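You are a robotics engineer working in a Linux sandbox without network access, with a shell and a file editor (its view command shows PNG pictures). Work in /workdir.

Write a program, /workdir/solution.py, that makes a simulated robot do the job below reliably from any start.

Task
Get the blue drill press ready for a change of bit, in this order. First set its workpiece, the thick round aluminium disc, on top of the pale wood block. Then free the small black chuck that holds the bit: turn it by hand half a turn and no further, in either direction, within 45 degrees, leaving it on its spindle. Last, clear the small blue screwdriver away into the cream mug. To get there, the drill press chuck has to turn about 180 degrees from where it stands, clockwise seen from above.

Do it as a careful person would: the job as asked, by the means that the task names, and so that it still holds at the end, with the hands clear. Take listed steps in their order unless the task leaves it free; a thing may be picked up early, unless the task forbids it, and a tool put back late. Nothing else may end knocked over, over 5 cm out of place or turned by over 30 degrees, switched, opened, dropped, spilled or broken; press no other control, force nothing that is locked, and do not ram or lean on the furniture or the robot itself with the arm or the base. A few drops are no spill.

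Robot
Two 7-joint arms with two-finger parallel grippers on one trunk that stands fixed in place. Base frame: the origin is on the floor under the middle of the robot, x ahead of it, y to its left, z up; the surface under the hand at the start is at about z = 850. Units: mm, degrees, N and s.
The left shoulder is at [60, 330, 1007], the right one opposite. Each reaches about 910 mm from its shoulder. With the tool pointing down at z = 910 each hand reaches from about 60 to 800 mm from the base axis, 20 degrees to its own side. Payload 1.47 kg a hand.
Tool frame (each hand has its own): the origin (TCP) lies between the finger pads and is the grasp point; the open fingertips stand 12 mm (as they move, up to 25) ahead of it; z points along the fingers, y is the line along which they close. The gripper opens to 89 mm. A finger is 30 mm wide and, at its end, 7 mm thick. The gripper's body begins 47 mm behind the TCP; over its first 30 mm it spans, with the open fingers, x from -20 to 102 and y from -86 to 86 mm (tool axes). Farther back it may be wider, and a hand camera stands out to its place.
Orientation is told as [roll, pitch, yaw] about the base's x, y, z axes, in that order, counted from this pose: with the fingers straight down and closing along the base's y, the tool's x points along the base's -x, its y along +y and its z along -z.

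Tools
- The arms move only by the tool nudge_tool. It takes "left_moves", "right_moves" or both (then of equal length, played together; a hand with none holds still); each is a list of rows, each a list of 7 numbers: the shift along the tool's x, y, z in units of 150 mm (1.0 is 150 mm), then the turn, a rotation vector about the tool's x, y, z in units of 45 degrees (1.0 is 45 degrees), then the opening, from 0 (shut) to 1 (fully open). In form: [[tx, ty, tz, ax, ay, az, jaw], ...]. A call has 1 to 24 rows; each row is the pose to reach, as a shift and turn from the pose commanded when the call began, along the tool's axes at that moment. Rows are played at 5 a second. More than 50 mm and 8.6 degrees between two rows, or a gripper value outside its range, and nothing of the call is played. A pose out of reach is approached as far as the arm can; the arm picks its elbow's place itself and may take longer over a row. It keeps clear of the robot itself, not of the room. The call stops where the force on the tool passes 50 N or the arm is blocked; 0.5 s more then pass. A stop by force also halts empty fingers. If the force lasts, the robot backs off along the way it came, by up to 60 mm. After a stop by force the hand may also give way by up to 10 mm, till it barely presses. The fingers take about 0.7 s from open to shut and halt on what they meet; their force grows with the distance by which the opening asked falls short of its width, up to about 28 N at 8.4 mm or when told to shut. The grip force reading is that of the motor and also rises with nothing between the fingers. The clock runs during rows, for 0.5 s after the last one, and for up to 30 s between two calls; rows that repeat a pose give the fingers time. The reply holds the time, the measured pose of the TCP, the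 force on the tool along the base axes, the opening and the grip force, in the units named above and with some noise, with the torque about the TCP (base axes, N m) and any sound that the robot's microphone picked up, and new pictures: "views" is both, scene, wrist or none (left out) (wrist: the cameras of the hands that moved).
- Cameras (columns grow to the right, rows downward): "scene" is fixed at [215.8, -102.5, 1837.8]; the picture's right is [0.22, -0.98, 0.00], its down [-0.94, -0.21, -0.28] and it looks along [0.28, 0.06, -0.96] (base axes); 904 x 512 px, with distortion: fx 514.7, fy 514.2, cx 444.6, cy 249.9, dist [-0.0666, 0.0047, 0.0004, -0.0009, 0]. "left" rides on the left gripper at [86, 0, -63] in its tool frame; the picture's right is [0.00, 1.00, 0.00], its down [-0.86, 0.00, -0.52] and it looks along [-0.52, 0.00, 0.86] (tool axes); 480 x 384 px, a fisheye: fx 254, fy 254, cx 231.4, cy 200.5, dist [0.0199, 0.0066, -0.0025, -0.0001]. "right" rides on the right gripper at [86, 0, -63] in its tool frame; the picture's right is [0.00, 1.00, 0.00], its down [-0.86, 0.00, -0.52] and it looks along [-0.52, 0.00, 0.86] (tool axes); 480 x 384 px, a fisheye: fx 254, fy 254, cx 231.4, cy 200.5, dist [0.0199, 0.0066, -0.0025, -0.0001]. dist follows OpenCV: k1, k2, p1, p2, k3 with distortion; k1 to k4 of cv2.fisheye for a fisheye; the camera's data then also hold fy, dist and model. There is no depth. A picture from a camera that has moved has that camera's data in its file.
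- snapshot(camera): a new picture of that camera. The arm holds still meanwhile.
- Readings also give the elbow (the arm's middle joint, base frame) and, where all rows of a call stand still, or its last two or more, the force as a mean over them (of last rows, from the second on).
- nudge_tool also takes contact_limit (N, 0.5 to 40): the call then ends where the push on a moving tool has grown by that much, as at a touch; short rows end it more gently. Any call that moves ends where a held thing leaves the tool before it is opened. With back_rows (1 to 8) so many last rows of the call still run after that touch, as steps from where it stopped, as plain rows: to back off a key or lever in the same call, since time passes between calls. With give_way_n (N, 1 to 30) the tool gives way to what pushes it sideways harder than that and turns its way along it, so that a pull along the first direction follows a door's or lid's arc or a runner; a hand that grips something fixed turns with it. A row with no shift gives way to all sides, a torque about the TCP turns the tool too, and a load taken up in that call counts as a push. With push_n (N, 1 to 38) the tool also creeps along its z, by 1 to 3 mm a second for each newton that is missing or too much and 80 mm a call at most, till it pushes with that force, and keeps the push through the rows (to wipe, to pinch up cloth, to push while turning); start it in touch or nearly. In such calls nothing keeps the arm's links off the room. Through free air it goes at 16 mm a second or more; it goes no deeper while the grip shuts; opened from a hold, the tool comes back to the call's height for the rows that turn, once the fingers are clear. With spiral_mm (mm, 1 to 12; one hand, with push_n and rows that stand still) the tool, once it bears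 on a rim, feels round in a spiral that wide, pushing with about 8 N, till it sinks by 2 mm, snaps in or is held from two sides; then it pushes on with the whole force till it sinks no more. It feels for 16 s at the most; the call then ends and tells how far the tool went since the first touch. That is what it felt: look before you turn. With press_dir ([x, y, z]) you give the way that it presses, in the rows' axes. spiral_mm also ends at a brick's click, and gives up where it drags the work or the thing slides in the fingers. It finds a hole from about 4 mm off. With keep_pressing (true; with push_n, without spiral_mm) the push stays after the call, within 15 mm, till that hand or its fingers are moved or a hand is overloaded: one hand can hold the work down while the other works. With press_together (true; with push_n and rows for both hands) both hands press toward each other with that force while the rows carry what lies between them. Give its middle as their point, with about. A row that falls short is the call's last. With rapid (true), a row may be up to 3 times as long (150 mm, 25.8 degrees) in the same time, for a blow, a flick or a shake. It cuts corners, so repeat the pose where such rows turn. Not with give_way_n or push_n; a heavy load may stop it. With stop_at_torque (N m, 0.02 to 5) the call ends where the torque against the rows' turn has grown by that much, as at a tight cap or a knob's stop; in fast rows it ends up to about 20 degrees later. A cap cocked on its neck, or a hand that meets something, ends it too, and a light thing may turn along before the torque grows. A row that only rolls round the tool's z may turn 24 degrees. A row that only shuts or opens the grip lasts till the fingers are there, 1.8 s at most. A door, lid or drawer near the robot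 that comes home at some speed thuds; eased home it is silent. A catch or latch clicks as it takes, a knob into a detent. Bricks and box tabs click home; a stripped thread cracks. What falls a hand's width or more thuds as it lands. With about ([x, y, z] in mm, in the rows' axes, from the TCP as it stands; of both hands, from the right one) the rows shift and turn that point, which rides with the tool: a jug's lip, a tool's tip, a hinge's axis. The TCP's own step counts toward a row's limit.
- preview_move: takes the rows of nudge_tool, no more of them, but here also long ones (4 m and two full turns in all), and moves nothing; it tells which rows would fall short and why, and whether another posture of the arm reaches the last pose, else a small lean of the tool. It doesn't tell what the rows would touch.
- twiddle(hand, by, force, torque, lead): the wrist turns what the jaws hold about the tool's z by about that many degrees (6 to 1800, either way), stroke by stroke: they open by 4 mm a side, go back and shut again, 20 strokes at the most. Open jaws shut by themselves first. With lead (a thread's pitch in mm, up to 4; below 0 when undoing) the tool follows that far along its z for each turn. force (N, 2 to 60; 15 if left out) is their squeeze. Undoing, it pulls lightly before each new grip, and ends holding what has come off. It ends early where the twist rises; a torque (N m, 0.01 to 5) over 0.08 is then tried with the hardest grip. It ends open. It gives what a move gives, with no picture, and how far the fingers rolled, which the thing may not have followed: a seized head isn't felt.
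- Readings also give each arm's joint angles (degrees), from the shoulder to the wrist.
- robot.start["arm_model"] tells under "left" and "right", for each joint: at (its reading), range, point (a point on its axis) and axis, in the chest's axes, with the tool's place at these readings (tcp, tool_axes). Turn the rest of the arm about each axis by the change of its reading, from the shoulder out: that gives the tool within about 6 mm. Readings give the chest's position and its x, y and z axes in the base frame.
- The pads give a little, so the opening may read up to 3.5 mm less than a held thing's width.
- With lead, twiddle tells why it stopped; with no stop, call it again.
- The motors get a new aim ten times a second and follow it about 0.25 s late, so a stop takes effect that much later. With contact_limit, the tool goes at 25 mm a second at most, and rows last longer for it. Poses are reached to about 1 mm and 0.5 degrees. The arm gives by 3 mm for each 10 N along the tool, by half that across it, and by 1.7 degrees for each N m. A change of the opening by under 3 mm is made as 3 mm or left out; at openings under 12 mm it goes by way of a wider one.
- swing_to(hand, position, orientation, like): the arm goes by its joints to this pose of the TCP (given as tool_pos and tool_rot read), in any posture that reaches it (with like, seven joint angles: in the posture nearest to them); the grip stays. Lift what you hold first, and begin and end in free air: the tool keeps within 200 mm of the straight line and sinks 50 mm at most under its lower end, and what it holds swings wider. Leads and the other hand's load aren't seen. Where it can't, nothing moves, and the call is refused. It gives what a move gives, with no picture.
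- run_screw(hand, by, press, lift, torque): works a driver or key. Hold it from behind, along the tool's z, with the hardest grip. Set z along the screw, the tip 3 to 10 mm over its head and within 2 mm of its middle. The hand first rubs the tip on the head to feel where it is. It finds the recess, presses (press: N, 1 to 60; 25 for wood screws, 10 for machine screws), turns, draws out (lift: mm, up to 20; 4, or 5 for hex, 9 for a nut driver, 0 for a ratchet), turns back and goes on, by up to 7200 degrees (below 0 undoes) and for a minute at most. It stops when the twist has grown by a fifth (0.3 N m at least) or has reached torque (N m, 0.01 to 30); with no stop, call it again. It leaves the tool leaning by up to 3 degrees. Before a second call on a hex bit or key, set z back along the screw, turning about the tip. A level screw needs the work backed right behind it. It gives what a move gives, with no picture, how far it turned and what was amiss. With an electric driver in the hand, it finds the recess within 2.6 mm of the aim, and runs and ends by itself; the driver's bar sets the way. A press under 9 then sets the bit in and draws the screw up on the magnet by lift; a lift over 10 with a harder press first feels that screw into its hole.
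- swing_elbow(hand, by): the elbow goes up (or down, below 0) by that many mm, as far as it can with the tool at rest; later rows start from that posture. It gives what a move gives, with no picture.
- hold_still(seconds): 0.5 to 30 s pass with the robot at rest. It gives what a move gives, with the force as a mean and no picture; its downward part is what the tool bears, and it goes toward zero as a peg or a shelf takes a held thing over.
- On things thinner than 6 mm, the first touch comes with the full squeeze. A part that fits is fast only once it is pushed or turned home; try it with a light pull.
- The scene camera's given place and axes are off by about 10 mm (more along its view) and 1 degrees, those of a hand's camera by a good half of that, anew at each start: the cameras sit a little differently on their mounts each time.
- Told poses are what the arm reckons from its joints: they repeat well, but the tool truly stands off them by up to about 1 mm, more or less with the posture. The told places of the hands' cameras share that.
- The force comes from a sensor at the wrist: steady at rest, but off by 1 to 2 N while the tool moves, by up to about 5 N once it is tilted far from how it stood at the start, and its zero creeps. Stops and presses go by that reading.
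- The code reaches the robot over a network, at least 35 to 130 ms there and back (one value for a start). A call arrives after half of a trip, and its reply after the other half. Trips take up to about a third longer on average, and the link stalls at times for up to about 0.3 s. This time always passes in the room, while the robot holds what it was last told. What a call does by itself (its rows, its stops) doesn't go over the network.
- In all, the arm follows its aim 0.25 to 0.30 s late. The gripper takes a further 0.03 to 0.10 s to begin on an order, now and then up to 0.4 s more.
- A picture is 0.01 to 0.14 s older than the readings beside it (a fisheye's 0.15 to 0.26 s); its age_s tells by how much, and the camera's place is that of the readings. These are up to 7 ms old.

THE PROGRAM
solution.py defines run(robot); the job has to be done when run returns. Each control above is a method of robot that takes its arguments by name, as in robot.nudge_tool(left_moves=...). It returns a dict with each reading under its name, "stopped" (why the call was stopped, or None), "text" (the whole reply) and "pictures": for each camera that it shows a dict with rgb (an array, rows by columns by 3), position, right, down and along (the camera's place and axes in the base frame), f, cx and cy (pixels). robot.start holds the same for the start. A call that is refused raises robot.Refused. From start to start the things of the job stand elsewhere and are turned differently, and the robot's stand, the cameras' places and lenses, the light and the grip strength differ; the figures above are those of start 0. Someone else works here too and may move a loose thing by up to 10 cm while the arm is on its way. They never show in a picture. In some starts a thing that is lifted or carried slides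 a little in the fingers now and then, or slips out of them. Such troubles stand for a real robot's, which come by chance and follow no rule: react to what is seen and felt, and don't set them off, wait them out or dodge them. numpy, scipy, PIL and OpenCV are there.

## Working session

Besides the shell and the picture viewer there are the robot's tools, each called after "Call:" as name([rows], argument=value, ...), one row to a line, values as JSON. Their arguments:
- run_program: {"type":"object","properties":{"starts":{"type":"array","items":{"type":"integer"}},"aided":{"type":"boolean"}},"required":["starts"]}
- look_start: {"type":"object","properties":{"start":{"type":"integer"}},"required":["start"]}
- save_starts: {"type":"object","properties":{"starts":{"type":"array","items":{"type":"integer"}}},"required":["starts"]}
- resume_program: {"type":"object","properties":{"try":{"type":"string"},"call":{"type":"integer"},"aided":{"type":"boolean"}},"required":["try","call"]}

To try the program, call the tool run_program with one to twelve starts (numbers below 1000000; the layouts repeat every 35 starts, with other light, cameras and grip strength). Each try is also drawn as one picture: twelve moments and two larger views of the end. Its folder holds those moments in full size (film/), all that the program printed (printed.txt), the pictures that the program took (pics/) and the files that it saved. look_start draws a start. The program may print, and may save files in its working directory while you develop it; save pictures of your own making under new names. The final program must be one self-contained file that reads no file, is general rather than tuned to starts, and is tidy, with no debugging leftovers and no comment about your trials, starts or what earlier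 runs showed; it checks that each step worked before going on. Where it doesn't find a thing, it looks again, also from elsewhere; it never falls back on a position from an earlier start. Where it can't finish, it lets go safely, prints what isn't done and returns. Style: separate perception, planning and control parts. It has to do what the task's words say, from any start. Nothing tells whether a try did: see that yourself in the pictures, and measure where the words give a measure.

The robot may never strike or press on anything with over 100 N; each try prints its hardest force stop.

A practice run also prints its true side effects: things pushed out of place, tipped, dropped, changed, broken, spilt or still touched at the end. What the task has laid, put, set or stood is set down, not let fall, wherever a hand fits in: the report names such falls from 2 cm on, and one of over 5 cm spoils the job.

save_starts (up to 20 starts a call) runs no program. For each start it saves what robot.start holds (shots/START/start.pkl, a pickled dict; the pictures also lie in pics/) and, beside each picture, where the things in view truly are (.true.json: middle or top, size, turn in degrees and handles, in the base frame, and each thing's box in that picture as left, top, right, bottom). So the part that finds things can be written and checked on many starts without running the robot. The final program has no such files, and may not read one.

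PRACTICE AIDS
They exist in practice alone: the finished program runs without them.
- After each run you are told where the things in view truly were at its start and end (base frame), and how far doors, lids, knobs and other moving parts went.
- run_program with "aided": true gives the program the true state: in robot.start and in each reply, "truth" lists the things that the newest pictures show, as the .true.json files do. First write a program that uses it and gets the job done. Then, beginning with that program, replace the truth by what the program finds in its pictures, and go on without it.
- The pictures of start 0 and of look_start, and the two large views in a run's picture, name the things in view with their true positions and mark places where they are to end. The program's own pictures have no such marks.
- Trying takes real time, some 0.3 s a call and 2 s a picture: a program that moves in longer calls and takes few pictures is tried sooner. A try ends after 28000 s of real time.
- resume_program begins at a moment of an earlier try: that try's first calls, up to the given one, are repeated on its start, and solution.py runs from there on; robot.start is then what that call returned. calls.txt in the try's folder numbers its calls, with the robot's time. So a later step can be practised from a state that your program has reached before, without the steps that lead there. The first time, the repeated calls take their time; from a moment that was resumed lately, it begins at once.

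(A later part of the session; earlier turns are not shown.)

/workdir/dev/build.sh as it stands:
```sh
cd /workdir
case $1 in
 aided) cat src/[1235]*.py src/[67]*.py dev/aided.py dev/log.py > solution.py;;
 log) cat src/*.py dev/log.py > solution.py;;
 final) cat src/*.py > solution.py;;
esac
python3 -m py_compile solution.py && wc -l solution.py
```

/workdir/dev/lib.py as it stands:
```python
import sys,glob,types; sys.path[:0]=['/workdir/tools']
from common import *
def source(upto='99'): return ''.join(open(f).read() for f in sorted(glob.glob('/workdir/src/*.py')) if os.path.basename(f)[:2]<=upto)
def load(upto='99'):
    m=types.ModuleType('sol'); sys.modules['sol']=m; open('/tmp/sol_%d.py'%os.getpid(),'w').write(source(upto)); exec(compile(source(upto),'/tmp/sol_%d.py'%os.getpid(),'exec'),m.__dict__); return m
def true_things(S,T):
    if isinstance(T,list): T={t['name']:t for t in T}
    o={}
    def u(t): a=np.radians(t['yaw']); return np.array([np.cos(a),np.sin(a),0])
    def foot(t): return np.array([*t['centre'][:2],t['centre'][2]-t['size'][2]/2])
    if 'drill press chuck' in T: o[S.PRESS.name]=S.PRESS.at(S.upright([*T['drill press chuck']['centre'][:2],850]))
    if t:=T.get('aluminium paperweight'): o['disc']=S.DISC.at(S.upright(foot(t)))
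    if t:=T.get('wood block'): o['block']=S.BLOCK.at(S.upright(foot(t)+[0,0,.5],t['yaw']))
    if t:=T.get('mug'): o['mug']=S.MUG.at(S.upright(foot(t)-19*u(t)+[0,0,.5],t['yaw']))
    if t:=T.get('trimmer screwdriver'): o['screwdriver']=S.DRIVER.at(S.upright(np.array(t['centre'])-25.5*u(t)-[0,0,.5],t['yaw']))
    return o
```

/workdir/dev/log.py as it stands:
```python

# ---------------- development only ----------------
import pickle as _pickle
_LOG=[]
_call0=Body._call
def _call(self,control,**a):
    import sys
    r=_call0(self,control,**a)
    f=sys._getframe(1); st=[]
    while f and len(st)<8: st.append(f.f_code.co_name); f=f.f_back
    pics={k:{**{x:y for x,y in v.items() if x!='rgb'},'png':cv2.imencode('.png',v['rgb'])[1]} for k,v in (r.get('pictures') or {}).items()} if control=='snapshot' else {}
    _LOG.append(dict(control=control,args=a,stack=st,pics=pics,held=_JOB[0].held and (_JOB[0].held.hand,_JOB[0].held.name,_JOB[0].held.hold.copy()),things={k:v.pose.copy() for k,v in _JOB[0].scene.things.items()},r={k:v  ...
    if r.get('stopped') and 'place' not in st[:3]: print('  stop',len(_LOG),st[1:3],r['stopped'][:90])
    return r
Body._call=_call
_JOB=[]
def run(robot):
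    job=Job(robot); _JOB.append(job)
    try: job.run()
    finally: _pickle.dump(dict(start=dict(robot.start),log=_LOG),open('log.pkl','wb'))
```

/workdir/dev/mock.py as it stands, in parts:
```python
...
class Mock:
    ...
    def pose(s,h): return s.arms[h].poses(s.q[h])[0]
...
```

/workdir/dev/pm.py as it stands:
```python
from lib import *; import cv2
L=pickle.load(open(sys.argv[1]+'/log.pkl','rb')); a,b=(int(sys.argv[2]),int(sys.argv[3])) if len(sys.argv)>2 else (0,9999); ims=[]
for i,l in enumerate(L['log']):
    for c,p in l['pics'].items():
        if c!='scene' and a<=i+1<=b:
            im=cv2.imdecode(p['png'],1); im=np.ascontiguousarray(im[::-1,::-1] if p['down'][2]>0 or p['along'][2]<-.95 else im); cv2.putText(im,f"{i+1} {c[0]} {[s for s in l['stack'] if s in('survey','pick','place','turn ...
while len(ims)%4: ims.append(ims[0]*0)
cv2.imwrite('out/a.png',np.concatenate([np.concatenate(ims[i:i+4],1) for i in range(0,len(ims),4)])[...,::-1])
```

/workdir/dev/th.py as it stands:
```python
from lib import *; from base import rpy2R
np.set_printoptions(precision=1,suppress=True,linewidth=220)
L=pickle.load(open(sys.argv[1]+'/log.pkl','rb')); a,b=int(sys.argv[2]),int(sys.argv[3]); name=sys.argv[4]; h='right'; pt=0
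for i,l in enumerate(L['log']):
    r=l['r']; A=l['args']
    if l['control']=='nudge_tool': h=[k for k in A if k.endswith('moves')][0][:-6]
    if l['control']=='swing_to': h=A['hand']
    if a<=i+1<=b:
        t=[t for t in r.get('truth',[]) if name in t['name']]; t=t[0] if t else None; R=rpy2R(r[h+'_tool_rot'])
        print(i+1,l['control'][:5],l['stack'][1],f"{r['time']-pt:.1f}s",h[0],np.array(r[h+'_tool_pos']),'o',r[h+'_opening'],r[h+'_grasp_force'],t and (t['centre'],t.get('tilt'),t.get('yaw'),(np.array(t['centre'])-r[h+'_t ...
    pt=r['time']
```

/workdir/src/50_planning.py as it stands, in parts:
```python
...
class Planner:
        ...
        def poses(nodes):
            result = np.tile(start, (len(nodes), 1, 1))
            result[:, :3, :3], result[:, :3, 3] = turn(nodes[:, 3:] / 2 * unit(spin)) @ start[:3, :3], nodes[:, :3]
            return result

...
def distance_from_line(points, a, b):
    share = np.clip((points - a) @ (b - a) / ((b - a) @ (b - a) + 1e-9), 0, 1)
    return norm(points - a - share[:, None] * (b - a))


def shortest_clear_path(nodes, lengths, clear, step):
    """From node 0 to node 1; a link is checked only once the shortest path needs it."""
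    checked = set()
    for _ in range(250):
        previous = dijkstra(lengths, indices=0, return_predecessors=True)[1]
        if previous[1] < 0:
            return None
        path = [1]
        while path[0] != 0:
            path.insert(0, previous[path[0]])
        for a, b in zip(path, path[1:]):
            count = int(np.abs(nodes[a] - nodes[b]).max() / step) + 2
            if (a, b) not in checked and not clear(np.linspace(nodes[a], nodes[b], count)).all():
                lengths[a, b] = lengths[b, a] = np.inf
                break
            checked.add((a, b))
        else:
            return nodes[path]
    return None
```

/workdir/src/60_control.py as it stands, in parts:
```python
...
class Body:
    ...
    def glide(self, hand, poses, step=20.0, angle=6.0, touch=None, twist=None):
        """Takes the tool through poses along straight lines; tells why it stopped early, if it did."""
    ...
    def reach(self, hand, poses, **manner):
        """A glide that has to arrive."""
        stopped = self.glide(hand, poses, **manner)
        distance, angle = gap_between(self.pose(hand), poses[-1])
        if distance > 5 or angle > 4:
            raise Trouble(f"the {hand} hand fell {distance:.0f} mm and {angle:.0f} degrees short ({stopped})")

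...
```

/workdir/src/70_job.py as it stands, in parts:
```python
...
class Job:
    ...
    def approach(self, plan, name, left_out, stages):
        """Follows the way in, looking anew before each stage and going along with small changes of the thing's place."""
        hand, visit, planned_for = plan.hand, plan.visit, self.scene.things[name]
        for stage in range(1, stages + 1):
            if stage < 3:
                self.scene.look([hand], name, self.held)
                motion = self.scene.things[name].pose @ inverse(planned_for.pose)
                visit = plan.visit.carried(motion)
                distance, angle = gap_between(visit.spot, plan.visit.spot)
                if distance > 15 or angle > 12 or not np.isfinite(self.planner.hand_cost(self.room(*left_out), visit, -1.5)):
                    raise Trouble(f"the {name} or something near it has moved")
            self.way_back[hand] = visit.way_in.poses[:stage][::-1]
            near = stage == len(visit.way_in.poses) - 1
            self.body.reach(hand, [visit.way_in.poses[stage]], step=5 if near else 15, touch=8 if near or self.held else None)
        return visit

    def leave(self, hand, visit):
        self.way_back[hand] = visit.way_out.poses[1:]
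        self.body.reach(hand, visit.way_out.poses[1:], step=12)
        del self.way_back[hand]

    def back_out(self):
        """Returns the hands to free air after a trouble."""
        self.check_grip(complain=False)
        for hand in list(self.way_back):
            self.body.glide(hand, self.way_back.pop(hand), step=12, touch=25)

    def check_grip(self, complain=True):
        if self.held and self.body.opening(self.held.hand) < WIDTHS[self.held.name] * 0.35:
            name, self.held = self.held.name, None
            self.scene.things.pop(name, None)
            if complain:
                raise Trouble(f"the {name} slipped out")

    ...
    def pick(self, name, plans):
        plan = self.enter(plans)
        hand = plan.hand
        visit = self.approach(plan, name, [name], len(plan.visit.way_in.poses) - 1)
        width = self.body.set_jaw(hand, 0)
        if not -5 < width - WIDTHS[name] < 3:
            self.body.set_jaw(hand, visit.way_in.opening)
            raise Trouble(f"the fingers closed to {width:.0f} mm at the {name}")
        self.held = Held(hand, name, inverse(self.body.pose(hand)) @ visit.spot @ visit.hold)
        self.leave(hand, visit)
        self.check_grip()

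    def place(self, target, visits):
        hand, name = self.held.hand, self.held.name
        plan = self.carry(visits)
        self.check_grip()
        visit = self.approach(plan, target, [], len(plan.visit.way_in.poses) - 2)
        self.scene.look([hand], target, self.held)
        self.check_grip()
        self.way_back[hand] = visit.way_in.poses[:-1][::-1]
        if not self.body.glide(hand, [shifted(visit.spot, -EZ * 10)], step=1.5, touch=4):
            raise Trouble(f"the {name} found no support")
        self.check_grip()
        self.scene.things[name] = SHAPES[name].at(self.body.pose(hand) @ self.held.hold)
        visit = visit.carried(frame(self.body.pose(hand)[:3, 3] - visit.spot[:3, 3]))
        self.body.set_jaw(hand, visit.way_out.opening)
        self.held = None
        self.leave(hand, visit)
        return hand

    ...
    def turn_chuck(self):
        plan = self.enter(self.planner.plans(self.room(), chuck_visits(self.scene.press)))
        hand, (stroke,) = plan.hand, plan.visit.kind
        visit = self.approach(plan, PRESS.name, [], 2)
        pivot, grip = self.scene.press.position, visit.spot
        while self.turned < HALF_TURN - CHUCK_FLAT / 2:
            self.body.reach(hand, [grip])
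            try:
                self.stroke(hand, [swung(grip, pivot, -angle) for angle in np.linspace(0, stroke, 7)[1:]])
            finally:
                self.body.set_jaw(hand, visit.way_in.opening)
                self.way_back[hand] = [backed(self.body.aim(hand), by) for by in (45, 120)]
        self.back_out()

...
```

```bash
cd /workdir && python3 - <<'E'
import re
p='src/70_job.py'; s=open(p).read()
s=s.replace("self.way_back[hand] = visit.way_in.poses[:stage][::-1]","self.way_back[hand] = visit.way_in.poses[:stage + 1][::-1]")
s=s.replace("""        self.way_back[hand] = visit.way_out.poses[1:]
        self.body.reach(hand, visit.way_out.poses[1:], step=12)
        del self.way_back[hand]
""","""        self.way_back[hand] = visit.way_out.poses
        try:
            self.body.reach(hand, visit.way_out.poses[1:], step=12)
        finally:
            self.check_grip()
        del self.way_back[hand]
""")
s=s.replace("self.body.glide(hand, self.way_back.pop(hand), step=12, touch=25)","self.body.glide(hand, rest_of(self.way_back.pop(hand), self.body.pose(hand)), step=12, touch=25)")
s=s.replace("self.way_back[hand] = visit.way_in.poses[:-1][::-1]","self.way_back[hand] = visit.way_in.poses[::-1]")
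s=s.replace("for by in (45, 120)]","for by in (0, 45, 120)]")
s=s.replace("""        self.leave(hand, visit)
        self.check_grip()
""","""        self.leave(hand, visit)
""")
open(p,'w').write(s)
p='src/50_planning.py'; s=open(p).read()
s=s.replace('''def shortest_clear_path(''','''def rest_of(way, pose):
    """The poses of a way that still lie ahead of a tool which is on it."""
    gaps = [distance_from_line(pose[None, :3, 3], a[:3, 3], b[:3, 3])[0] for a, b in zip(way, way[1:])]
    return way[int(np.argmin(gaps)) + 1:]


def shortest_clear_path(''')
open(p,'w').write(s)
E
bash dev/build.sh aided
```

```text
1273 solution.py
```

Call:
run_program(starts=[20,21,22,23,24,25,26,27,28,29,30,31], aided=true)

```text
start 20: the program ran to its end; ended at 268 s after 182 calls; force stops 0; side effects: none; picture: runs/012_start20/film.png
truly, at the start (base frame, mm): aluminium paperweight middle [790.0, -30.0, 897.0], turned 90.0 degrees; wood block middle [708.0, -168.0, 871.0], turned -19.0 degrees; drill press chuck middle [790.0, -30.0, 1002.0], turned to 0.0 degrees (shut 0.0, open 360.0); trimmer screwdriver middle [675.0, 76.0, 856.0], turned 116.0 degrees; mug middle [662.0, 288.0, 897.0], turned -172.0 degrees; drill press power switch middle [738.0, -30.0, 1142.0], turned to -24.0 degrees (shut -24.0, open 24.0); drill press feed handle middle [752.0, -59.0, 1060.0], slid to -0.0 (shut 0.0, open 52.0); pliers middle [507.0, 332.0, 858.0], turned 95.0 degrees
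truly, at the end (base frame, mm): aluminium paperweight middle [690.0, -162.0, 905.0], turned 110.0 degrees; wood block middle [708.0, -168.0, 871.0], turned -19.0 degrees; drill press chuck middle [790.0, -30.0, 1002.0], turned to 165.9 degrees (shut 0.0, open 360.0); trimmer screwdriver middle [680.0, 292.0, 906.0], turned -119.0 degrees; mug middle [662.0, 288.0, 897.0], turned -172.0 degrees
truly, parts that move: drill press chuck turns from 0 (shut) to 360 (open) degrees: 0 at the start, -0.1 to 165.9 on the way, 165.9 at the end; drill press power switch turns from -24 (shut) to 24 (open) degrees: -24 at the start, -24 to -24 on the way, -24 at the end; drill press feed handle slides from 0 (shut) to 52 (open) mm: -0 at the start, -0 to -0 on the way, -0 at the end; hot air stand heat knob turns from 65 (shut) to 205 (open) degrees: 65 at the start, 65 to 65 on the way, 65 at the end; hot air stand power switch turns from -24 (shut) to 24 (open) degrees: -24 at the start, -24 to -24 on the way, -24 at the end
Done.

start 21: the program ran to its end; ended at 251 s after 172 calls; force stops 0; side effects: none; picture: runs/012_start21/film.png
truly, at the start (base frame, mm): aluminium paperweight middle [640.0, -130.0, 897.0], turned 90.0 degrees; wood block middle [329.0, -275.0, 871.0], turned 102.0 degrees; drill press chuck middle [640.0, -130.0, 1002.0], turned to 0.0 degrees (shut 0.0, open 360.0); trimmer screwdriver middle [507.0, 24.0, 856.0], turned 14.0 degrees; mug middle [649.0, 37.0, 897.0], turned 24.0 degrees; drill press power switch middle [589.0, -130.0, 1142.0], turned to -24.0 degrees (shut -24.0, open 24.0); drill press feed handle middle [602.0, -159.0, 1060.0], slid to -0.0 (shut 0.0, open 52.0); pliers middle [357.0, 232.0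, 858.0], turned 95.0 degrees; jack adapter middle [529.0, 95.0, 854.0], turned 127.0 degrees
truly, at the end (base frame, mm): aluminium paperweight middle [329.0, -276.0, 905.0], turned 26.0 degrees; wood block middle [329.0, -275.0, 871.0], turned 102.0 degrees; drill press chuck middle [640.0, -130.0, 1002.0], turned to 190.0 degrees (shut 0.0, open 360.0); trimmer screwdriver middle [636.0, 28.0, 907.0], turned 123.0 degrees; mug middle [649.0, 37.0, 897.0], turned 24.0 degrees; soldering iron cord middle [489.0, 549.0, 858.0]; board holder middle [500.0, 710.0, 877.0], turned -90.0 degrees
truly, parts that move: drill press chuck turns from 0 (shut) to 360 (open) degrees: 0 at the start, 0 to 190 on the way, 190 at the end; drill press power switch turns from -24 (shut) to 24 (open) degrees: -24 at the start, -24 to -24 on the way, -24 at the end; drill press feed handle slides from 0 (shut) to 52 (open) mm: -0 at the start, -0 to -0 on the way, -0 at the end; soldering station heat knob turns from 65 (shut) to 205 (open) degrees: 65 at the start, 65 to 65 on the way, 65 at the end; hot air stand heat knob turns from 65 (shut) to 205 (open) degrees: 65 at the start, 65 to 65 on the way, 65 at the end; hot air stand power switch turns from -24 (shut) to 24 (open) degrees: -24 at the start, -24 to -24 on the way, -24 at the end; soldering station power switch turns from -24 (shut) to 24 (open) degrees: -24 at the start, -24 to -24 on the way, -24 at the end
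  stop 64 ['reach', 'leave'] stopped in row 11 (right hand): the held thing left the tool; the commanded pose is now th
move_disc: the disc slipped out
Done.

start 22: the program ran to its end; ended at 226 s after 154 calls; force stops 0; side effects: none; picture: runs/012_start22/film.png
truly, at the start (base frame, mm): aluminium paperweight middle [740.0, -180.0, 897.0], turned 90.0 degrees; wood block middle [464.0, -253.0, 871.0], turned -105.0 degrees; drill press chuck middle [740.0, -180.0, 1002.0], turned to 0.0 degrees (shut 0.0, open 360.0); trimmer screwdriver middle [712.0, -30.0, 856.0], turned 15.0 degrees; mug middle [573.0, 211.0, 897.0], turned 68.0 degrees; pliers middle [457.0, 182.0, 858.0], turned 95.0 degrees; drill press power switch middle [689.0, -180.0, 1142.0], turned to -24.0 degrees (shut -24.0, open 24.0); wire offcut middle [501.0, 281.0, 852.0], turned -105.0 degrees; drill press feed handle middle [702.0, -209.0, 1060.0], slid to -0.0 (shut 0.0, open 52.0); jack adapter middle [629.0, 45.0, 854.0], turned 127.0 degrees
truly, at the end (base frame, mm): aluminium paperweight middle [465.0, -253.0, 905.0], turned 40.0 degrees; wood block middle [464.0, -253.0, 871.0], turned -105.0 degrees; drill press chuck middle [740.0, -180.0, 1002.0], turned to 190.0 degrees (shut 0.0, open 360.0); trimmer screwdriver middle [572.0, 194.0, 908.0], turned -111.0 degrees; mug middle [573.0, 211.0, 897.0], turned 68.0 degrees; duster middle [451.0, 653.0, 851.0], its own corners [[520.0, 578.0, 851.0], [514.0, 726.0, 852.0], [386.0, 725.0, 851.0], [393.0, 577.0, 851.0]], 100% lying open
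truly, parts that move: drill press chuck turns from 0 (shut) to 360 (open) degrees: 0 at the start, 0 to 190 on the way, 190 at the end; drill press power switch turns from -24 (shut) to 24 (open) degrees: -24 at the start, -24 to -24 on the way, -24 at the end; drill press feed handle slides from 0 (shut) to 52 (open) mm: -0 at the start, -0 to -0 on the way, -0 at the end; hot air stand heat knob turns from 65 (shut) to 205 (open) degrees: 65 at the start, 65 to 65 on the way, 65 at the end; hot air stand power switch turns from -24 (shut) to 24 (open) degrees: -24 at the start, -24 to -24 on the way, -24 at the end; soldering station heat knob turns from 65 (shut) to 205 (open) degrees: 65 at the start, 65 to 65 on the way, 65 at the end
Done.

start 23: the program ran to its end; ended at 243 s after 164 calls; force stops 0; side effects: none; picture: runs/012_start23/film.png
truly, at the start (base frame, mm): aluminium paperweight middle [690.0, -30.0, 897.0], turned 90.0 degrees; wood block middle [359.0, 1.0, 871.0], turned 87.0 degrees; drill press chuck middle [690.0, -30.0, 1002.0], turned to 0.0 degrees (shut 0.0, open 360.0); trimmer screwdriver middle [549.0, 98.0, 856.0], turned -19.0 degrees; mug middle [729.0, 109.0, 897.0], turned -12.0 degrees; drill press power switch middle [638.0, -30.0, 1142.0], turned to -24.0 degrees (shut -24.0, open 24.0); drill press feed handle middle [652.0, -59.0, 1060.0], slid to -0.0 (shut 0.0, open 52.0); pliers middle [407.0, 332.0, 858.0], turned 95.0 degrees; jack adapter middle [579.0, 195.0, 854.0], turned 127.0 degrees
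truly, at the end (base frame, mm): aluminium paperweight middle [358.0, 2.0, 905.0], turned 76.0 degrees; wood block middle [359.0, 1.0, 871.0], turned 87.0 degrees; drill press chuck middle [690.0, -30.0, 1002.0], turned to 179.8 degrees (shut 0.0, open 360.0); trimmer screwdriver middle [711.0, 105.0, 907.0], turned 165.0 degrees; mug middle [729.0, 109.0, 897.0], turned -12.0 degrees; duster middle [401.0, 803.0, 851.0], its own corners [[470.0, 728.0, 851.0], [464.0, 876.0, 852.0], [336.0, 875.0, 851.0], [342.0, 727.0, 851.0]], 100% lying open
truly, parts that move: drill press chuck turns from 0 (shut) to 360 (open) degrees: 0 at the start, -0.1 to 179.9 on the way, 179.8 at the end; drill press power switch turns from -24 (shut) to 24 (open) degrees: -24 at the start, -24 to -24 on the way, -24 at the end; drill press feed handle slides from 0 (shut) to 52 (open) mm: -0 at the start, -0 to -0 on the way, -0 at the end; hot air stand heat knob turns from 65 (shut) to 205 (open) degrees: 65 at the start, 65 to 65 on the way, 65 at the end; hot air stand power switch turns from -24 (shut) to 24 (open) degrees: -24 at the start, -24 to -24 on the way, -24 at the end
  stop 61 ['reach', 'leave'] stopped in row 9 (right hand): the held thing left the tool; the commanded pose is now the
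move_disc: the disc slipped out
Done.

start 24: the program ran to its end; ended at 237 s after 157 calls; force stops 0; side effects: none; picture: runs/012_start24/film.png
truly, at the start (base frame, mm): aluminium paperweight middle [640.0, 20.0, 897.0], turned 90.0 degrees; wood block middle [387.0, -145.0, 871.0], turned 165.0 degrees; drill press chuck middle [640.0, 20.0, 1002.0], turned to 0.0 degrees (shut 0.0, open 360.0); trimmer screwdriver middle [464.0, 148.0, 856.0], turned 33.0 degrees; mug middle [467.0, 371.0, 897.0], turned -154.0 degrees; drill press power switch middle [588.0, 20.0, 1142.0], turned to -24.0 degrees (shut -24.0, open 24.0); drill press feed handle middle [602.0, -9.0, 1060.0], slid to -0.0 (shut 0.0, open 52.0); pliers middle [357.0, 382.0, 858.0], turned 95.0 degrees; jack adapter middle [529.0, 245.0, 854.0], turned 127.0 degrees
truly, at the end (base frame, mm): aluminium paperweight middle [386.0, -146.0, 905.0], turned 39.0 degrees; wood block middle [387.0, -145.0, 871.0], turned 165.0 degrees; drill press chuck middle [640.0, 20.0, 1002.0], turned to 170.1 degrees (shut 0.0, open 360.0); trimmer screwdriver middle [483.0, 376.0, 907.0], turned 129.0 degrees; mug middle [467.0, 371.0, 897.0], turned -154.0 degrees; wire offcut middle [401.0, 481.0, 852.0], turned -105.0 degrees; brass tip cleaner middle [480.0, 540.0, 870.0], turned 90.0 degrees; pliers middle [357.0, 382.0, 858.0], turned 95.0 degrees; soldering iron middle [573.0, 630.0, 895.0], turned 0.0 degrees; soldering iron cord middle [489.0, 699.0, 858.0]
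truly, parts that move: drill press chuck turns from 0 (shut) to 360 (open) degrees: 0 at the start, -10.2 to 170.1 on the way, 170.1 at the end; drill press power switch turns from -24 (shut) to 24 (open) degrees: -24 at the start, -24 to -24 on the way, -24 at the end; drill press feed handle slides from 0 (shut) to 52 (open) mm: -0 at the start, -0 to -0 on the way, -0 at the end; hot air stand power switch turns from -24 (shut) to 24 (open) degrees: -24 at the start, -24 to -24 on the way, -24 at the end; hot air stand heat knob turns from 65 (shut) to 205 (open) degrees: 65 at the start, 65 to 65 on the way, 65 at the end
Done.

start 25: the program ran to its end; ended at 289 s after 188 calls; force stops 0; side effects: puck tipped; picture: runs/012_start25/film.png
truly, at the start (base frame, mm): aluminium paperweight middle [840.0, -80.0, 897.0], turned 90.0 degrees; wood block middle [552.0, -270.0, 871.0], turned -77.0 degrees; drill press chuck middle [840.0, -80.0, 1002.0], turned to 0.0 degrees (shut 0.0, open 360.0); trimmer screwdriver middle [657.0, -154.0, 856.0], turned -46.0 degrees; mug middle [654.0, 280.0, 897.0], turned -72.0 degrees
truly, at the end (base frame, mm): aluminium paperweight middle [560.0, -183.0, 905.0], turned 55.0 degrees; wood block middle [559.0, -184.0, 871.0], turned -77.0 degrees; drill press chuck middle [840.0, -80.0, 1002.0], turned to 165.3 degrees (shut 0.0, open 360.0); trimmer screwdriver middle [650.0, 298.0, 906.0], turned -121.0 degrees; mug middle [654.0, 280.0, 897.0], turned -72.0 degrees
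truly, parts that move: drill press chuck turns from 0 (shut) to 360 (open) degrees: 0 at the start, -0.7 to 165.3 on the way, 165.3 at the end; drill press power switch turns from -24 (shut) to 24 (open) degrees: -24 at the start, -24 to -24 on the way, -24 at the end; drill press feed handle slides from 0 (shut) to 52 (open) mm: -0 at the start, -0 to -0 on the way, -0 at the end; hot air stand power switch turns from -24 (shut) to 24 (open) degrees: -24 at the start, -24 to -24 on the way, -24 at the end; hot air stand heat knob turns from 65 (shut) to 205 (open) degrees: 65 at the start, 65 to 65 on the way, 65 at the end
  stop 62 ['reach', 'leave'] stopped in row 12 (right hand): the held thing left the tool; the commanded pose is now th
move_disc: the disc slipped out
  moved block [ 7. 86.  0.] 65
  stop 77 ['reach', 'leave'] stopped in row 9 (right hand): the held thing left the tool; the commanded pose is now the
move_disc: the disc slipped out
Done.

start 26: the program ran to its end; ended at 227 s after 155 calls; force stops 0; side effects: none; picture: runs/012_start26/film.png
truly, at the start (base frame, mm): aluminium paperweight middle [690.0, -130.0, 897.0], turned 90.0 degrees; wood block middle [631.0, -326.0, 871.0], turned -10.0 degrees; drill press chuck middle [690.0, -130.0, 1002.0], turned to 0.0 degrees (shut 0.0, open 360.0); trimmer screwdriver middle [543.0, -111.0, 856.0], turned -168.0 degrees; mug middle [642.0, -3.0, 899.0], turned 0.0 degrees; drill press power switch middle [639.0, -130.0, 1142.0], turned to -24.0 degrees (shut -24.0, open 24.0); drill press feed handle middle [652.0, -159.0, 1060.0], slid to -0.0 (shut 0.0, open 52.0); pliers middle [407.0, 232.0, 858.0], turned 95.0 degrees; jack adapter middle [579.0, 95.0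, 854.0], turned 127.0 degrees
truly, at the end (base frame, mm): aluminium paperweight middle [631.0, -326.0, 905.0], turned 60.0 degrees; wood block middle [631.0, -326.0, 871.0], turned -10.0 degrees; drill press chuck middle [690.0, -130.0, 1002.0], turned to 189.7 degrees (shut 0.0, open 360.0); trimmer screwdriver middle [625.0, -3.0, 907.0], turned 159.0 degrees; mug middle [642.0, -3.0, 899.0], turned 1.0 degrees; duster middle [401.0, 703.0, 851.0], its own corners [[470.0, 628.0, 851.0], [464.0, 776.0, 852.0], [336.0, 775.0, 851.0], [343.0, 627.0, 851.0]], 100% lying open
truly, parts that move: drill press chuck turns from 0 (shut) to 360 (open) degrees: 0 at the start, 0 to 189.7 on the way, 189.7 at the end; drill press power switch turns from -24 (shut) to 24 (open) degrees: -24 at the start, -24 to -24 on the way, -24 at the end; drill press feed handle slides from 0 (shut) to 52 (open) mm: -0 at the start, -0 to -0 on the way, -0 at the end; soldering station heat knob turns from 65 (shut) to 205 (open) degrees: 65 at the start, 65 to 65 on the way, 65 at the end; hot air stand heat knob turns from 65 (shut) to 205 (open) degrees: 65 at the start, 65 to 65 on the way, 65 at the end; hot air stand power switch turns from -24 (shut) to 24 (open) degrees: -24 at the start, -24 to -24 on the way, -24 at the end
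Done.

start 27: the program ran to its end; ended at 270 s after 184 calls; force stops 0; side effects: none; picture: runs/012_start27/film.png
truly, at the start (base frame, mm): aluminium paperweight middle [790.0, -130.0, 897.0], turned 90.0 degrees; wood block middle [645.0, -236.0, 871.0], turned -45.0 degrees; drill press chuck middle [790.0, -130.0, 1002.0], turned to 0.0 degrees (shut 0.0, open 360.0); trimmer screwdriver middle [497.0, -58.0, 856.0], turned 164.0 degrees; mug middle [607.0, 194.0, 897.0], turned 91.0 degrees; pliers middle [508.0, 232.0, 858.0], turned 95.0 degrees; drill press power switch middle [738.0, -130.0, 1142.0], turned to -24.0 degrees (shut -24.0, open 24.0); drill press feed handle middle [752.0, -160.0, 1060.0], slid to -0.0 (shut 0.0, open 52.0)
truly, at the end (base frame, mm): aluminium paperweight middle [659.0, -250.0, 905.0], turned 141.0 degrees; wood block middle [645.0, -236.0, 871.0], turned -45.0 degrees; drill press chuck middle [790.0, -130.0, 1002.0], turned to 175.0 degrees (shut 0.0, open 360.0); trimmer screwdriver middle [608.0, 169.0, 908.0], turned 168.0 degrees; mug middle [607.0, 194.0, 897.0], turned 91.0 degrees
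truly, parts that move: drill press chuck turns from 0 (shut) to 360 (open) degrees: 0 at the start, -4.8 to 175.1 on the way, 175 at the end; drill press power switch turns from -24 (shut) to 24 (open) degrees: -24 at the start, -24 to -24 on the way, -24 at the end; drill press feed handle slides from 0 (shut) to 52 (open) mm: -0 at the start, -0 to -0 on the way, -0 at the end; hot air stand heat knob turns from 65 (shut) to 205 (open) degrees: 65 at the start, 65 to 65 on the way, 65 at the end; hot air stand power switch turns from -24 (shut) to 24 (open) degrees: -24 at the start, -24 to -24 on the way, -24 at the end
  moved disc [-30.  -1.   0.] 61
move_disc: the disc or something near it has moved
  stop 75 ['reach', 'carry'] stopped in row 6 (right hand): the held thing left the tool; the commanded pose is now the
move_disc: the right hand fell 87 mm and 10 degrees short (stopped in row 6 (right hand): the held thing left the tool; the commanded pose is now the measured one)
Done.

start 28: the program ran to its end; ended at 231 s after 157 calls; force stops 0; side effects: none; picture: runs/012_start28/film.png
truly, at the start (base frame, mm): aluminium paperweight middle [740.0, 20.0, 897.0], turned 90.0 degrees; wood block middle [449.0, -187.0, 871.0], turned 179.0 degrees; drill press chuck middle [740.0, 20.0, 1002.0], turned to 0.0 degrees (shut 0.0, open 360.0); trimmer screwdriver middle [564.0, -6.0, 856.0], turned -70.0 degrees; mug middle [761.0, 183.0, 897.0], turned 135.0 degrees; drill press power switch middle [688.0, 20.0, 1142.0], turned to -24.0 degrees (shut -24.0, open 24.0); pliers middle [457.0, 382.0, 858.0], turned 95.0 degrees; drill press feed handle middle [702.0, -9.0, 1060.0], slid to -0.0 (shut 0.0, open 52.0); jack adapter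 middle [629.0, 245.0, 854.0], turned 127.0 degrees
truly, at the end (base frame, mm): aluminium paperweight middle [449.0, -187.0, 905.0], turned 20.0 degrees; wood block middle [449.0, -187.0, 871.0], turned 179.0 degrees; drill press chuck middle [740.0, 20.0, 1002.0], turned to 165.1 degrees (shut 0.0, open 360.0); trimmer screwdriver middle [777.0, 168.0, 907.0], turned -167.0 degrees; mug middle [761.0, 183.0, 897.0], turned 135.0 degrees
truly, parts that move: drill press chuck turns from 0 (shut) to 360 (open) degrees: 0 at the start, -14.7 to 165.1 on the way, 165.1 at the end; drill press power switch turns from -24 (shut) to 24 (open) degrees: -24 at the start, -24 to -24 on the way, -24 at the end; drill press feed handle slides from 0 (shut) to 52 (open) mm: -0 at the start, -0 to -0 on the way, -0 at the end; hot air stand heat knob turns from 65 (shut) to 205 (open) degrees: 65 at the start, 65 to 65 on the way, 65 at the end; hot air stand power switch turns from -24 (shut) to 24 (open) degrees: -24 at the start, -24 to -24 on the way, -24 at the end; soldering station heat knob turns from 65 (shut) to 205 (open) degrees: 65 at the start, 65 to 65 on the way, 65 at the end
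Done.

start 29: the program ran to its end; ended at 296 s after 190 calls; force stops 0; side effects: none; picture: runs/012_start29/film.png
truly, at the start (base frame, mm): aluminium paperweight middle [640.0, 20.0, 897.0], turned 90.0 degrees; wood block middle [431.0, -34.0, 871.0], turned -144.0 degrees; drill press chuck middle [640.0, 20.0, 1002.0], turned to 0.0 degrees (shut 0.0, open 360.0); trimmer screwdriver middle [484.0, 98.0, 856.0], turned 41.0 degrees; mug middle [492.0, 407.0, 897.0], turned 91.0 degrees; drill press power switch middle [588.0, 20.0, 1142.0], turned to -24.0 degrees (shut -24.0, open 24.0); drill press feed handle middle [602.0, -10.0, 1060.0], slid to -0.0 (shut 0.0, open 52.0); pliers middle [358.0, 382.0, 858.0], turned 95.0 degrees; jack adapter middle [529.0, 245.0, 854.0], turned 127.0 degrees
truly, at the end (base frame, mm): aluminium paperweight middle [432.0, -34.0, 905.0], turned 67.0 degrees; wood block middle [431.0, -34.0, 871.0], turned -144.0 degrees; drill press chuck middle [640.0, 20.0, 1002.0], turned to 169.8 degrees (shut 0.0, open 360.0); trimmer screwdriver middle [491.0, 387.0, 907.0], turned 116.0 degrees; mug middle [492.0, 407.0, 897.0], turned 91.0 degrees; wire offcut middle [401.0, 480.0, 852.0], turned -105.0 degrees; brass tip cleaner middle [480.0, 540.0, 870.0], turned 90.0 degrees; pliers middle [358.0, 382.0, 858.0], turned 95.0 degrees; soldering iron middle [574.0, 630.0, 895.0], turned 0.0 degrees
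truly, parts that move: drill press chuck turns from 0 (shut) to 360 (open) degrees: 0 at the start, -10.3 to 169.8 on the way, 169.8 at the end; drill press power switch turns from -24 (shut) to 24 (open) degrees: -24 at the start, -24 to -24 on the way, -24 at the end; drill press feed handle slides from 0 (shut) to 52 (open) mm: -0 at the start, -0 to -0 on the way, -0 at the end; hot air stand power switch turns from -24 (shut) to 24 (open) degrees: -24 at the start, -24 to -24 on the way, -24 at the end; hot air stand heat knob turns from 65 (shut) to 205 (open) degrees: 65 at the start, 65 to 65 on the way, 65 at the end
Done.

start 30: the program ran to its end; ended at 241 s after 157 calls; force stops 0; side effects: none; picture: runs/012_start30/film.png
truly, at the start (base frame, mm): aluminium paperweight middle [840.0, -80.0, 897.0], turned 90.0 degrees; wood block middle [653.0, -316.0, 871.0], turned 172.0 degrees; drill press chuck middle [840.0, -80.0, 1002.0], turned to 0.0 degrees (shut 0.0, open 360.0); trimmer screwdriver middle [665.0, -92.0, 856.0], turned -86.0 degrees; mug middle [688.0, 250.0, 897.0], turned -51.0 degrees; pliers middle [557.0, 282.0, 858.0], turned 95.0 degrees; drill press power switch middle [788.0, -80.0, 1142.0], turned to -24.0 degrees (shut -24.0, open 24.0)
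truly, at the end (base frame, mm): aluminium paperweight middle [653.0, -316.0, 905.0], turned 59.0 degrees; wood block middle [653.0, -316.0, 871.0], turned 172.0 degrees; drill press chuck middle [840.0, -80.0, 1002.0], turned to 165.8 degrees (shut 0.0, open 360.0); trimmer screwdriver middle [676.0, 267.0, 906.0], turned -139.0 degrees; mug middle [688.0, 250.0, 897.0], turned -51.0 degrees
truly, parts that move: drill press chuck turns from 0 (shut) to 360 (open) degrees: 0 at the start, -15.1 to 165.8 on the way, 165.8 at the end; drill press power switch turns from -24 (shut) to 24 (open) degrees: -24 at the start, -24 to -24 on the way, -24 at the end; drill press feed handle slides from 0 (shut) to 52 (open) mm: -0 at the start, -0 to -0 on the way, -0 at the end; hot air stand heat knob turns from 65 (shut) to 205 (open) degrees: 65 at the start, 65 to 65 on the way, 65 at the end; hot air stand power switch turns from -24 (shut) to 24 (open) degrees: -24 at the start, -24 to -24 on the way, -24 at the end
Done.

start 31: the program ran to its end; ended at 225 s after 154 calls; force stops 0; side effects: none; picture: runs/012_start31/film.png
truly, at the start (base frame, mm): aluminium paperweight middle [740.0, 20.0, 897.0], turned 90.0 degrees; wood block middle [510.0, -171.0, 871.0], turned 62.0 degrees; drill press chuck middle [740.0, 20.0, 1002.0], turned to 0.0 degrees (shut 0.0, open 360.0); trimmer screwdriver middle [468.0, -30.0, 856.0], turned -25.0 degrees; mug middle [728.0, 201.0, 897.0], turned -3.0 degrees; drill press power switch middle [688.0, 20.0, 1142.0], turned to -24.0 degrees (shut -24.0, open 24.0); drill press feed handle middle [702.0, -10.0, 1060.0], slid to -0.0 (shut 0.0, open 52.0); pliers middle [458.0, 382.0, 858.0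], turned 95.0 degrees; jack adapter middle [629.0, 245.0, 854.0], turned 127.0 degrees
truly, at the end (base frame, mm): aluminium paperweight middle [510.0, -171.0, 905.0], turned 47.0 degrees; wood block middle [510.0, -171.0, 871.0], turned 62.0 degrees; drill press chuck middle [740.0, 20.0, 1002.0], turned to 165.6 degrees (shut 0.0, open 360.0); trimmer screwdriver middle [706.0, 208.0, 907.0], turned -131.0 degrees; mug middle [728.0, 201.0, 897.0], turned -3.0 degrees
truly, parts that move: drill press chuck turns from 0 (shut) to 360 (open) degrees: 0 at the start, -1.9 to 165.6 on the way, 165.6 at the end; drill press power switch turns from -24 (shut) to 24 (open) degrees: -24 at the start, -24 to -24 on the way, -24 at the end; drill press feed handle slides from 0 (shut) to 52 (open) mm: -0 at the start, -0 to -0 on the way, -0 at the end; hot air stand heat knob turns from 65 (shut) to 205 (open) degrees: 65 at the start, 65 to 65 on the way, 65 at the end; hot air stand power switch turns from -24 (shut) to 24 (open) degrees: -24 at the start, -24 to -24 on the way, -24 at the end
Done.
```

```bash
cd /workdir && python3 dev/th.py runs/012_start25 58 100 paperweight | cut -c1-230; for s in 21 23 27; do echo == $s; python3 dev/th.py runs/012_start$s 58 80 paperweight | grep -A2 -B1 "held thing\|left the tool" | cut -c1-230; done
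```

```text
58 snaps add_views 0.0s r [800.9 -65.3 951.4] o 78.0 0.0 ([840.0, -80.0, 897.0], 0, 90.0, array([14.8, -0.3, 67. ]))  []
59 snaps add_views 0.0s r [800.9 -65.3 951.4] o 78.0 0.0 ([840.0, -80.0, 897.0], 0, 90.0, array([14.8, -0.3, 67. ]))  []
60 nudge reach 2.8s r [833.2 -77.1 917.5] o 78.0 0.1 ([840.0, -80.0, 897.0], 0, 90.0, array([11. , -0.4, 18.8]))  []
61 nudge pick 1.5s r [833.1 -77.4 917.1] o 51.2 22.1 ([840.0, -80.0, 897.0], 0, 90.0, array([10.7, -0. , 18.6]))  []
62 nudge reach 3.1s r [738.4 -42.7 962.5] o 31.7 2.8 ([647.0, -44.0, 862.0], 180, 93.0, array([132. , -32.2,  -0.9])) ht hand): the held thing lef []
63 nudge reach 5.1s r [ 541.  -209.7  969.4] o 0.0 15.8 ([647.0, -44.0, 862.0], 180, 93.0, array([175.9, 132.6, -41.4]))  []
64 hold_ picture 1.1s r [ 541.4 -209.3  969.5] o 0.0 16.0 ([647.0, -44.0, 862.0], 180, 93.0, array([175.7, 132.2, -41.1]))  []
65 snaps add_views 0.0s r [ 541.4 -209.3  969.5] o 0.0 16.0 ([647.0, -44.0, 862.0], 180, 93.0, array([175.7, 132.2, -41.1]))  []
66 nudge travel 5.2s r [ 541.4 -209.3  969.6] o 77.5 0.2 ([647.0, -44.0, 862.0], 180, 93.0, array([175.8, 132.2, -41. ]))  []
67 swing travel 1.6s r [556.    9.2 952.7] o 77.5 0.1 ([647.0, -44.0, 862.0], 180, 93.0, array([-57. ,  -0.3, 126.9]))  []
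68 hold_ picture 1.1s r [555.    9.4 952.7] o 77.5 0.1 ([647.0, -44.0, 862.0], 180, 93.0, array([-57.9,   0. , 127.3]))  []
69 snaps add_views 0.0s r [555.    9.4 952.7] o 77.5 0.1 ([647.0, -44.0, 862.0], 180, 93.0, array([-57.9,   0. , 127.3]))  []
70 snaps add_views 0.0s r [555.    9.4 952.7] o 77.5 0.1 ([647.0, -44.0, 862.0], 180, 93.0, array([-57.9,   0. , 127.3]))  []
71 nudge reach 2.4s r [634.3 -36.  928.3] o 77.5 0.1 ([647.0, -44.0, 862.0], 180, 93.0, array([14.4, -0.4, 66.4]))  []
72 hold_ picture 1.1s r [634.  -36.  928.7] o 77.5 0.0 ([647.0, -44.0, 862.0], 180, 93.0, array([14.5, -0.2, 66.9]))  []
73 snaps add_views 0.0s r [634.  -36.  928.7] o 77.5 0.0 ([647.0, -44.0, 862.0], 180, 93.0, array([14.5, -0.2, 66.9]))  []
74 snaps add_views 0.0s r [634.  -36.  928.7] o 77.5 0.0 ([647.0, -44.0, 862.0], 180, 93.0, array([14.5, -0.2, 66.9]))  []
75 nudge reach 2.9s r [650.5 -45.9 883.1] o 77.5 0.1 ([647.0, -44.0, 862.0], 180, 93.0, array([12.6, -0. , 17.4]))  []
76 nudge pick 2.0s r [650.5 -45.9 882.6] o 51.5 21.7 ([647.0, -44.0, 862.0], 180, 94.0, array([12.3, -0. , 17. ]))  []
77 nudge reach 2.2s r [595.2 -14.2 906.7] o 0.0 12.7 ([620.0, -28.0, 862.0], 180, 94.0, array([-6.6,  0.4, 52.5])) t hand): the held thing left []
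78 nudge back_out 2.3s r [563.7   3.9 927.6] o 0.0 13.5 ([620.0, -28.0, 862.0], 180, 94.0, array([-30.6,   0.4,  86.9]))  []
79 hold_ picture 1.1s r [563.6   4.  927.8] o 0.0 13.9 ([620.0, -28.0, 862.0], 180, 94.0, array([-30.7,   0.4,  87.1]))  []
80 snaps add_views 0.0s r [563.6   4.  927.8] o 0.0 13.9 ([620.0, -28.0, 862.0], 180, 94.0, array([-30.7,   0.4,  87.1]))  []
81 nudge travel 5.0s r [563.6   4.  927.7] o 78.0 0.0 ([620.0, -28.0, 862.0], 180, 94.0, array([-30.7,   0.4,  87.1]))  []
82 swing travel 1.0s r [528.3  24.4 952.6] o 78.0 0.1 ([620.0, -28.0, 862.0], 180, 94.0, array([-56.8,   0.3, 127. ]))  []
83 hold_ picture 1.1s r [528.3  24.8 952.5] o 78.0 0.1 ([620.0, -28.0, 862.0], 180, 94.0, array([-57.2,  -0.1, 126.9]))  []
84 snaps add_views 0.0s r [528.3  24.8 952.5] o 78.0 0.1 ([620.0, -28.0, 862.0], 180, 94.0, array([-57.2,  -0.1, 126.9]))  []
85 snaps add_views 0.0s r [528.3  24.8 952.5] o 78.0 0.1 ([620.0, -28.0, 862.0], 180, 94.0, array([-57.2,  -0.1, 126.9]))  []
86 nudge reach 2.2s r [607.6 -20.  928.3] o 78.0 0.1 ([620.0, -28.0, 862.0], 180, 94.0, array([14.9, -0.8, 66.3]))  []
87 hold_ picture 1.1s r [607.3 -20.1 928.4] o 78.0 0.0 ([620.0, -28.0, 862.0], 180, 94.0, array([14.7, -0.5, 66.4]))  []
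88 snaps add_views 0.0s r [607.3 -20.1 928.4] o 78.0 0.0 ([620.0, -28.0, 862.0], 180, 94.0, array([14.7, -0.5, 66.4]))  []
89 snaps add_views 0.0s r [607.3 -20.1 928.4] o 78.0 0.0 ([620.0, -28.0, 862.0], 180, 94.0, array([14.7, -0.5, 66.4]))  []
90 nudge reach 2.8s r [623.4 -30.4 883.2] o 78.0 0.0 ([620.0, -28.0, 862.0], 180, 94.0, array([12.8,  0.4, 17.4]))  []
91 nudge pick 1.5s r [623.6 -29.8 882.9] o 51.5 21.9 ([621.0, -27.0, 862.0], 180, 95.0, array([12.2,  1.2, 17.4]))  []
92 nudge reach 3.2s r [536.5  20.2 927.5] o 51.5 21.6 ([533.0, 23.0, 907.0], 180, 95.0, array([12.8,  0.7, 16.6]))  []
93 nudge reach 4.2s r [ 549.9 -160.1  971.2] o 51.5 21.4 ([549.0, -156.0, 950.0], 180, 55.0, array([12.8,  0.6, 17.4]))  []
94 hold_ picture 1.1s r [ 550.  -159.9  971.1] o 51.5 21.8 ([549.0, -156.0, 950.0], 180, 55.0, array([12.7,  0.5, 17.3]))  []
95 snaps add_views 0.0s r [ 550.  -159.9  971.1] o 51.5 21.8 ([549.0, -156.0, 950.0], 180, 55.0, array([12.7,  0.5, 17.3]))  []
96 snaps add_views 0.0s r [ 550.  -159.9  971.1] o 51.5 21.8 ([549.0, -156.0, 950.0], 180, 55.0, array([12.7,  0.5, 17.3]))  []
97 nudge reach 2.6s r [ 560.1 -187.8  940.3] o 51.5 21.5 ([559.0, -184.0, 919.0], 180, 55.0, array([12.7,  0.3, 17.5]))  []
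98 hold_ picture 1.1s r [ 560.1 -187.5  940.5] o 51.5 21.8 ([559.0, -183.0, 919.0], 180, 55.0, array([13.4,  0.6, 17.4]))  []
99 snaps add_views 0.0s r [ 560.1 -187.5  940.5] o 51.5 21.8 ([559.0, -183.0, 919.0], 180, 55.0, array([13.4,  0.6, 17.4]))  []
100 snaps add_views 0.0s r [ 560.1 -187.5  940.5] o 51.5 21.8 ([559.0, -183.0, 919.0], 180, 55.0, array([13.4,  0.6, 17.4]))  []
== 21
63 nudge pick 1.4s r [ 633.  -127.   916.4] o 51.2 28.4 ([641.0, -129.0, 897.0], 0, 90.0, array([ 9.7,  0.9, 18.7]))  []
64 nudge reach 2.7s r [554.6 -99.5 951.5] o 0.0 18.9 ([589.0, -111.0, 901.0], 0, 84.0, array([15.4,  1.1, 60.2])) ht hand): the held thing lef []
65 nudge back_out 1.4s r [538.9 -93.7 961.3] o 0.0 18.5 ([589.0, -111.0, 901.0], 0, 84.0, array([12.1,  0.9, 79.4]))  []
66 hold_ picture 1.0s r [539.2 -93.7 961.3] o 0.0 18.4 ([589.0, -111.0, 901.0], 0, 84.0, array([12.3,  0.8, 79.1]))  []
== 23
60 nudge pick 1.4s r [682.3 -27.5 916.4] o 51.3 27.3 ([690.0, -30.0, 897.0], 0, 90.0, array([ 9.6,  0.3, 18.7]))  []
61 nudge reach 2.4s r [618.7  -4.1 943.9] o 0.0 20.5 ([656.0, -17.0, 899.0], 5, 85.0, array([ 9. ,  0.7, 59.1])) t hand): the held thing left []
62 nudge back_out 2.0s r [588.5   6.6 961.4] o 0.0 19.9 ([656.0, -17.0, 899.0], 5, 85.0, array([ 1.8,  1. , 94.9]))  []
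63 hold_ picture 1.1s r [588.7   6.3 961.9] o 0.0 20.5 ([656.0, -17.0, 899.0], 5, 85.0, array([ 2.4,  1.2, 95. ]))  []
== 27
74 nudge reach 3.1s r [668.6 -78.7 962.4] o 52.0 27.5 ([673.0, -81.0, 941.0], 0, 88.0, array([11.6,  0.2, 18.7]))  []
75 nudge reach 2.5s r [ 631.  -149.9  966.8] o 0.0 4.2 ([659.0, -119.0, 862.0], 0, 110.0, array([63.3, 38.8, 84.9])) t hand): the held thing left []
76 hold_ picture 1.1s r [ 631.  -149.9  966.9] o 0.0 16.2 ([659.0, -119.0, 862.0], 0, 110.0, array([63.4, 39. , 84.9]))  []
77 snaps add_views 0.0s r [ 631.  -149.9  966.9] o 0.0 16.2 ([659.0, -119.0, 862.0], 0, 110.0, array([63.4, 39. , 84.9]))  []
```

```bash
cd /workdir && python3 dev/pm.py runs/012_start25 50 112
```

```text
(no output)
```

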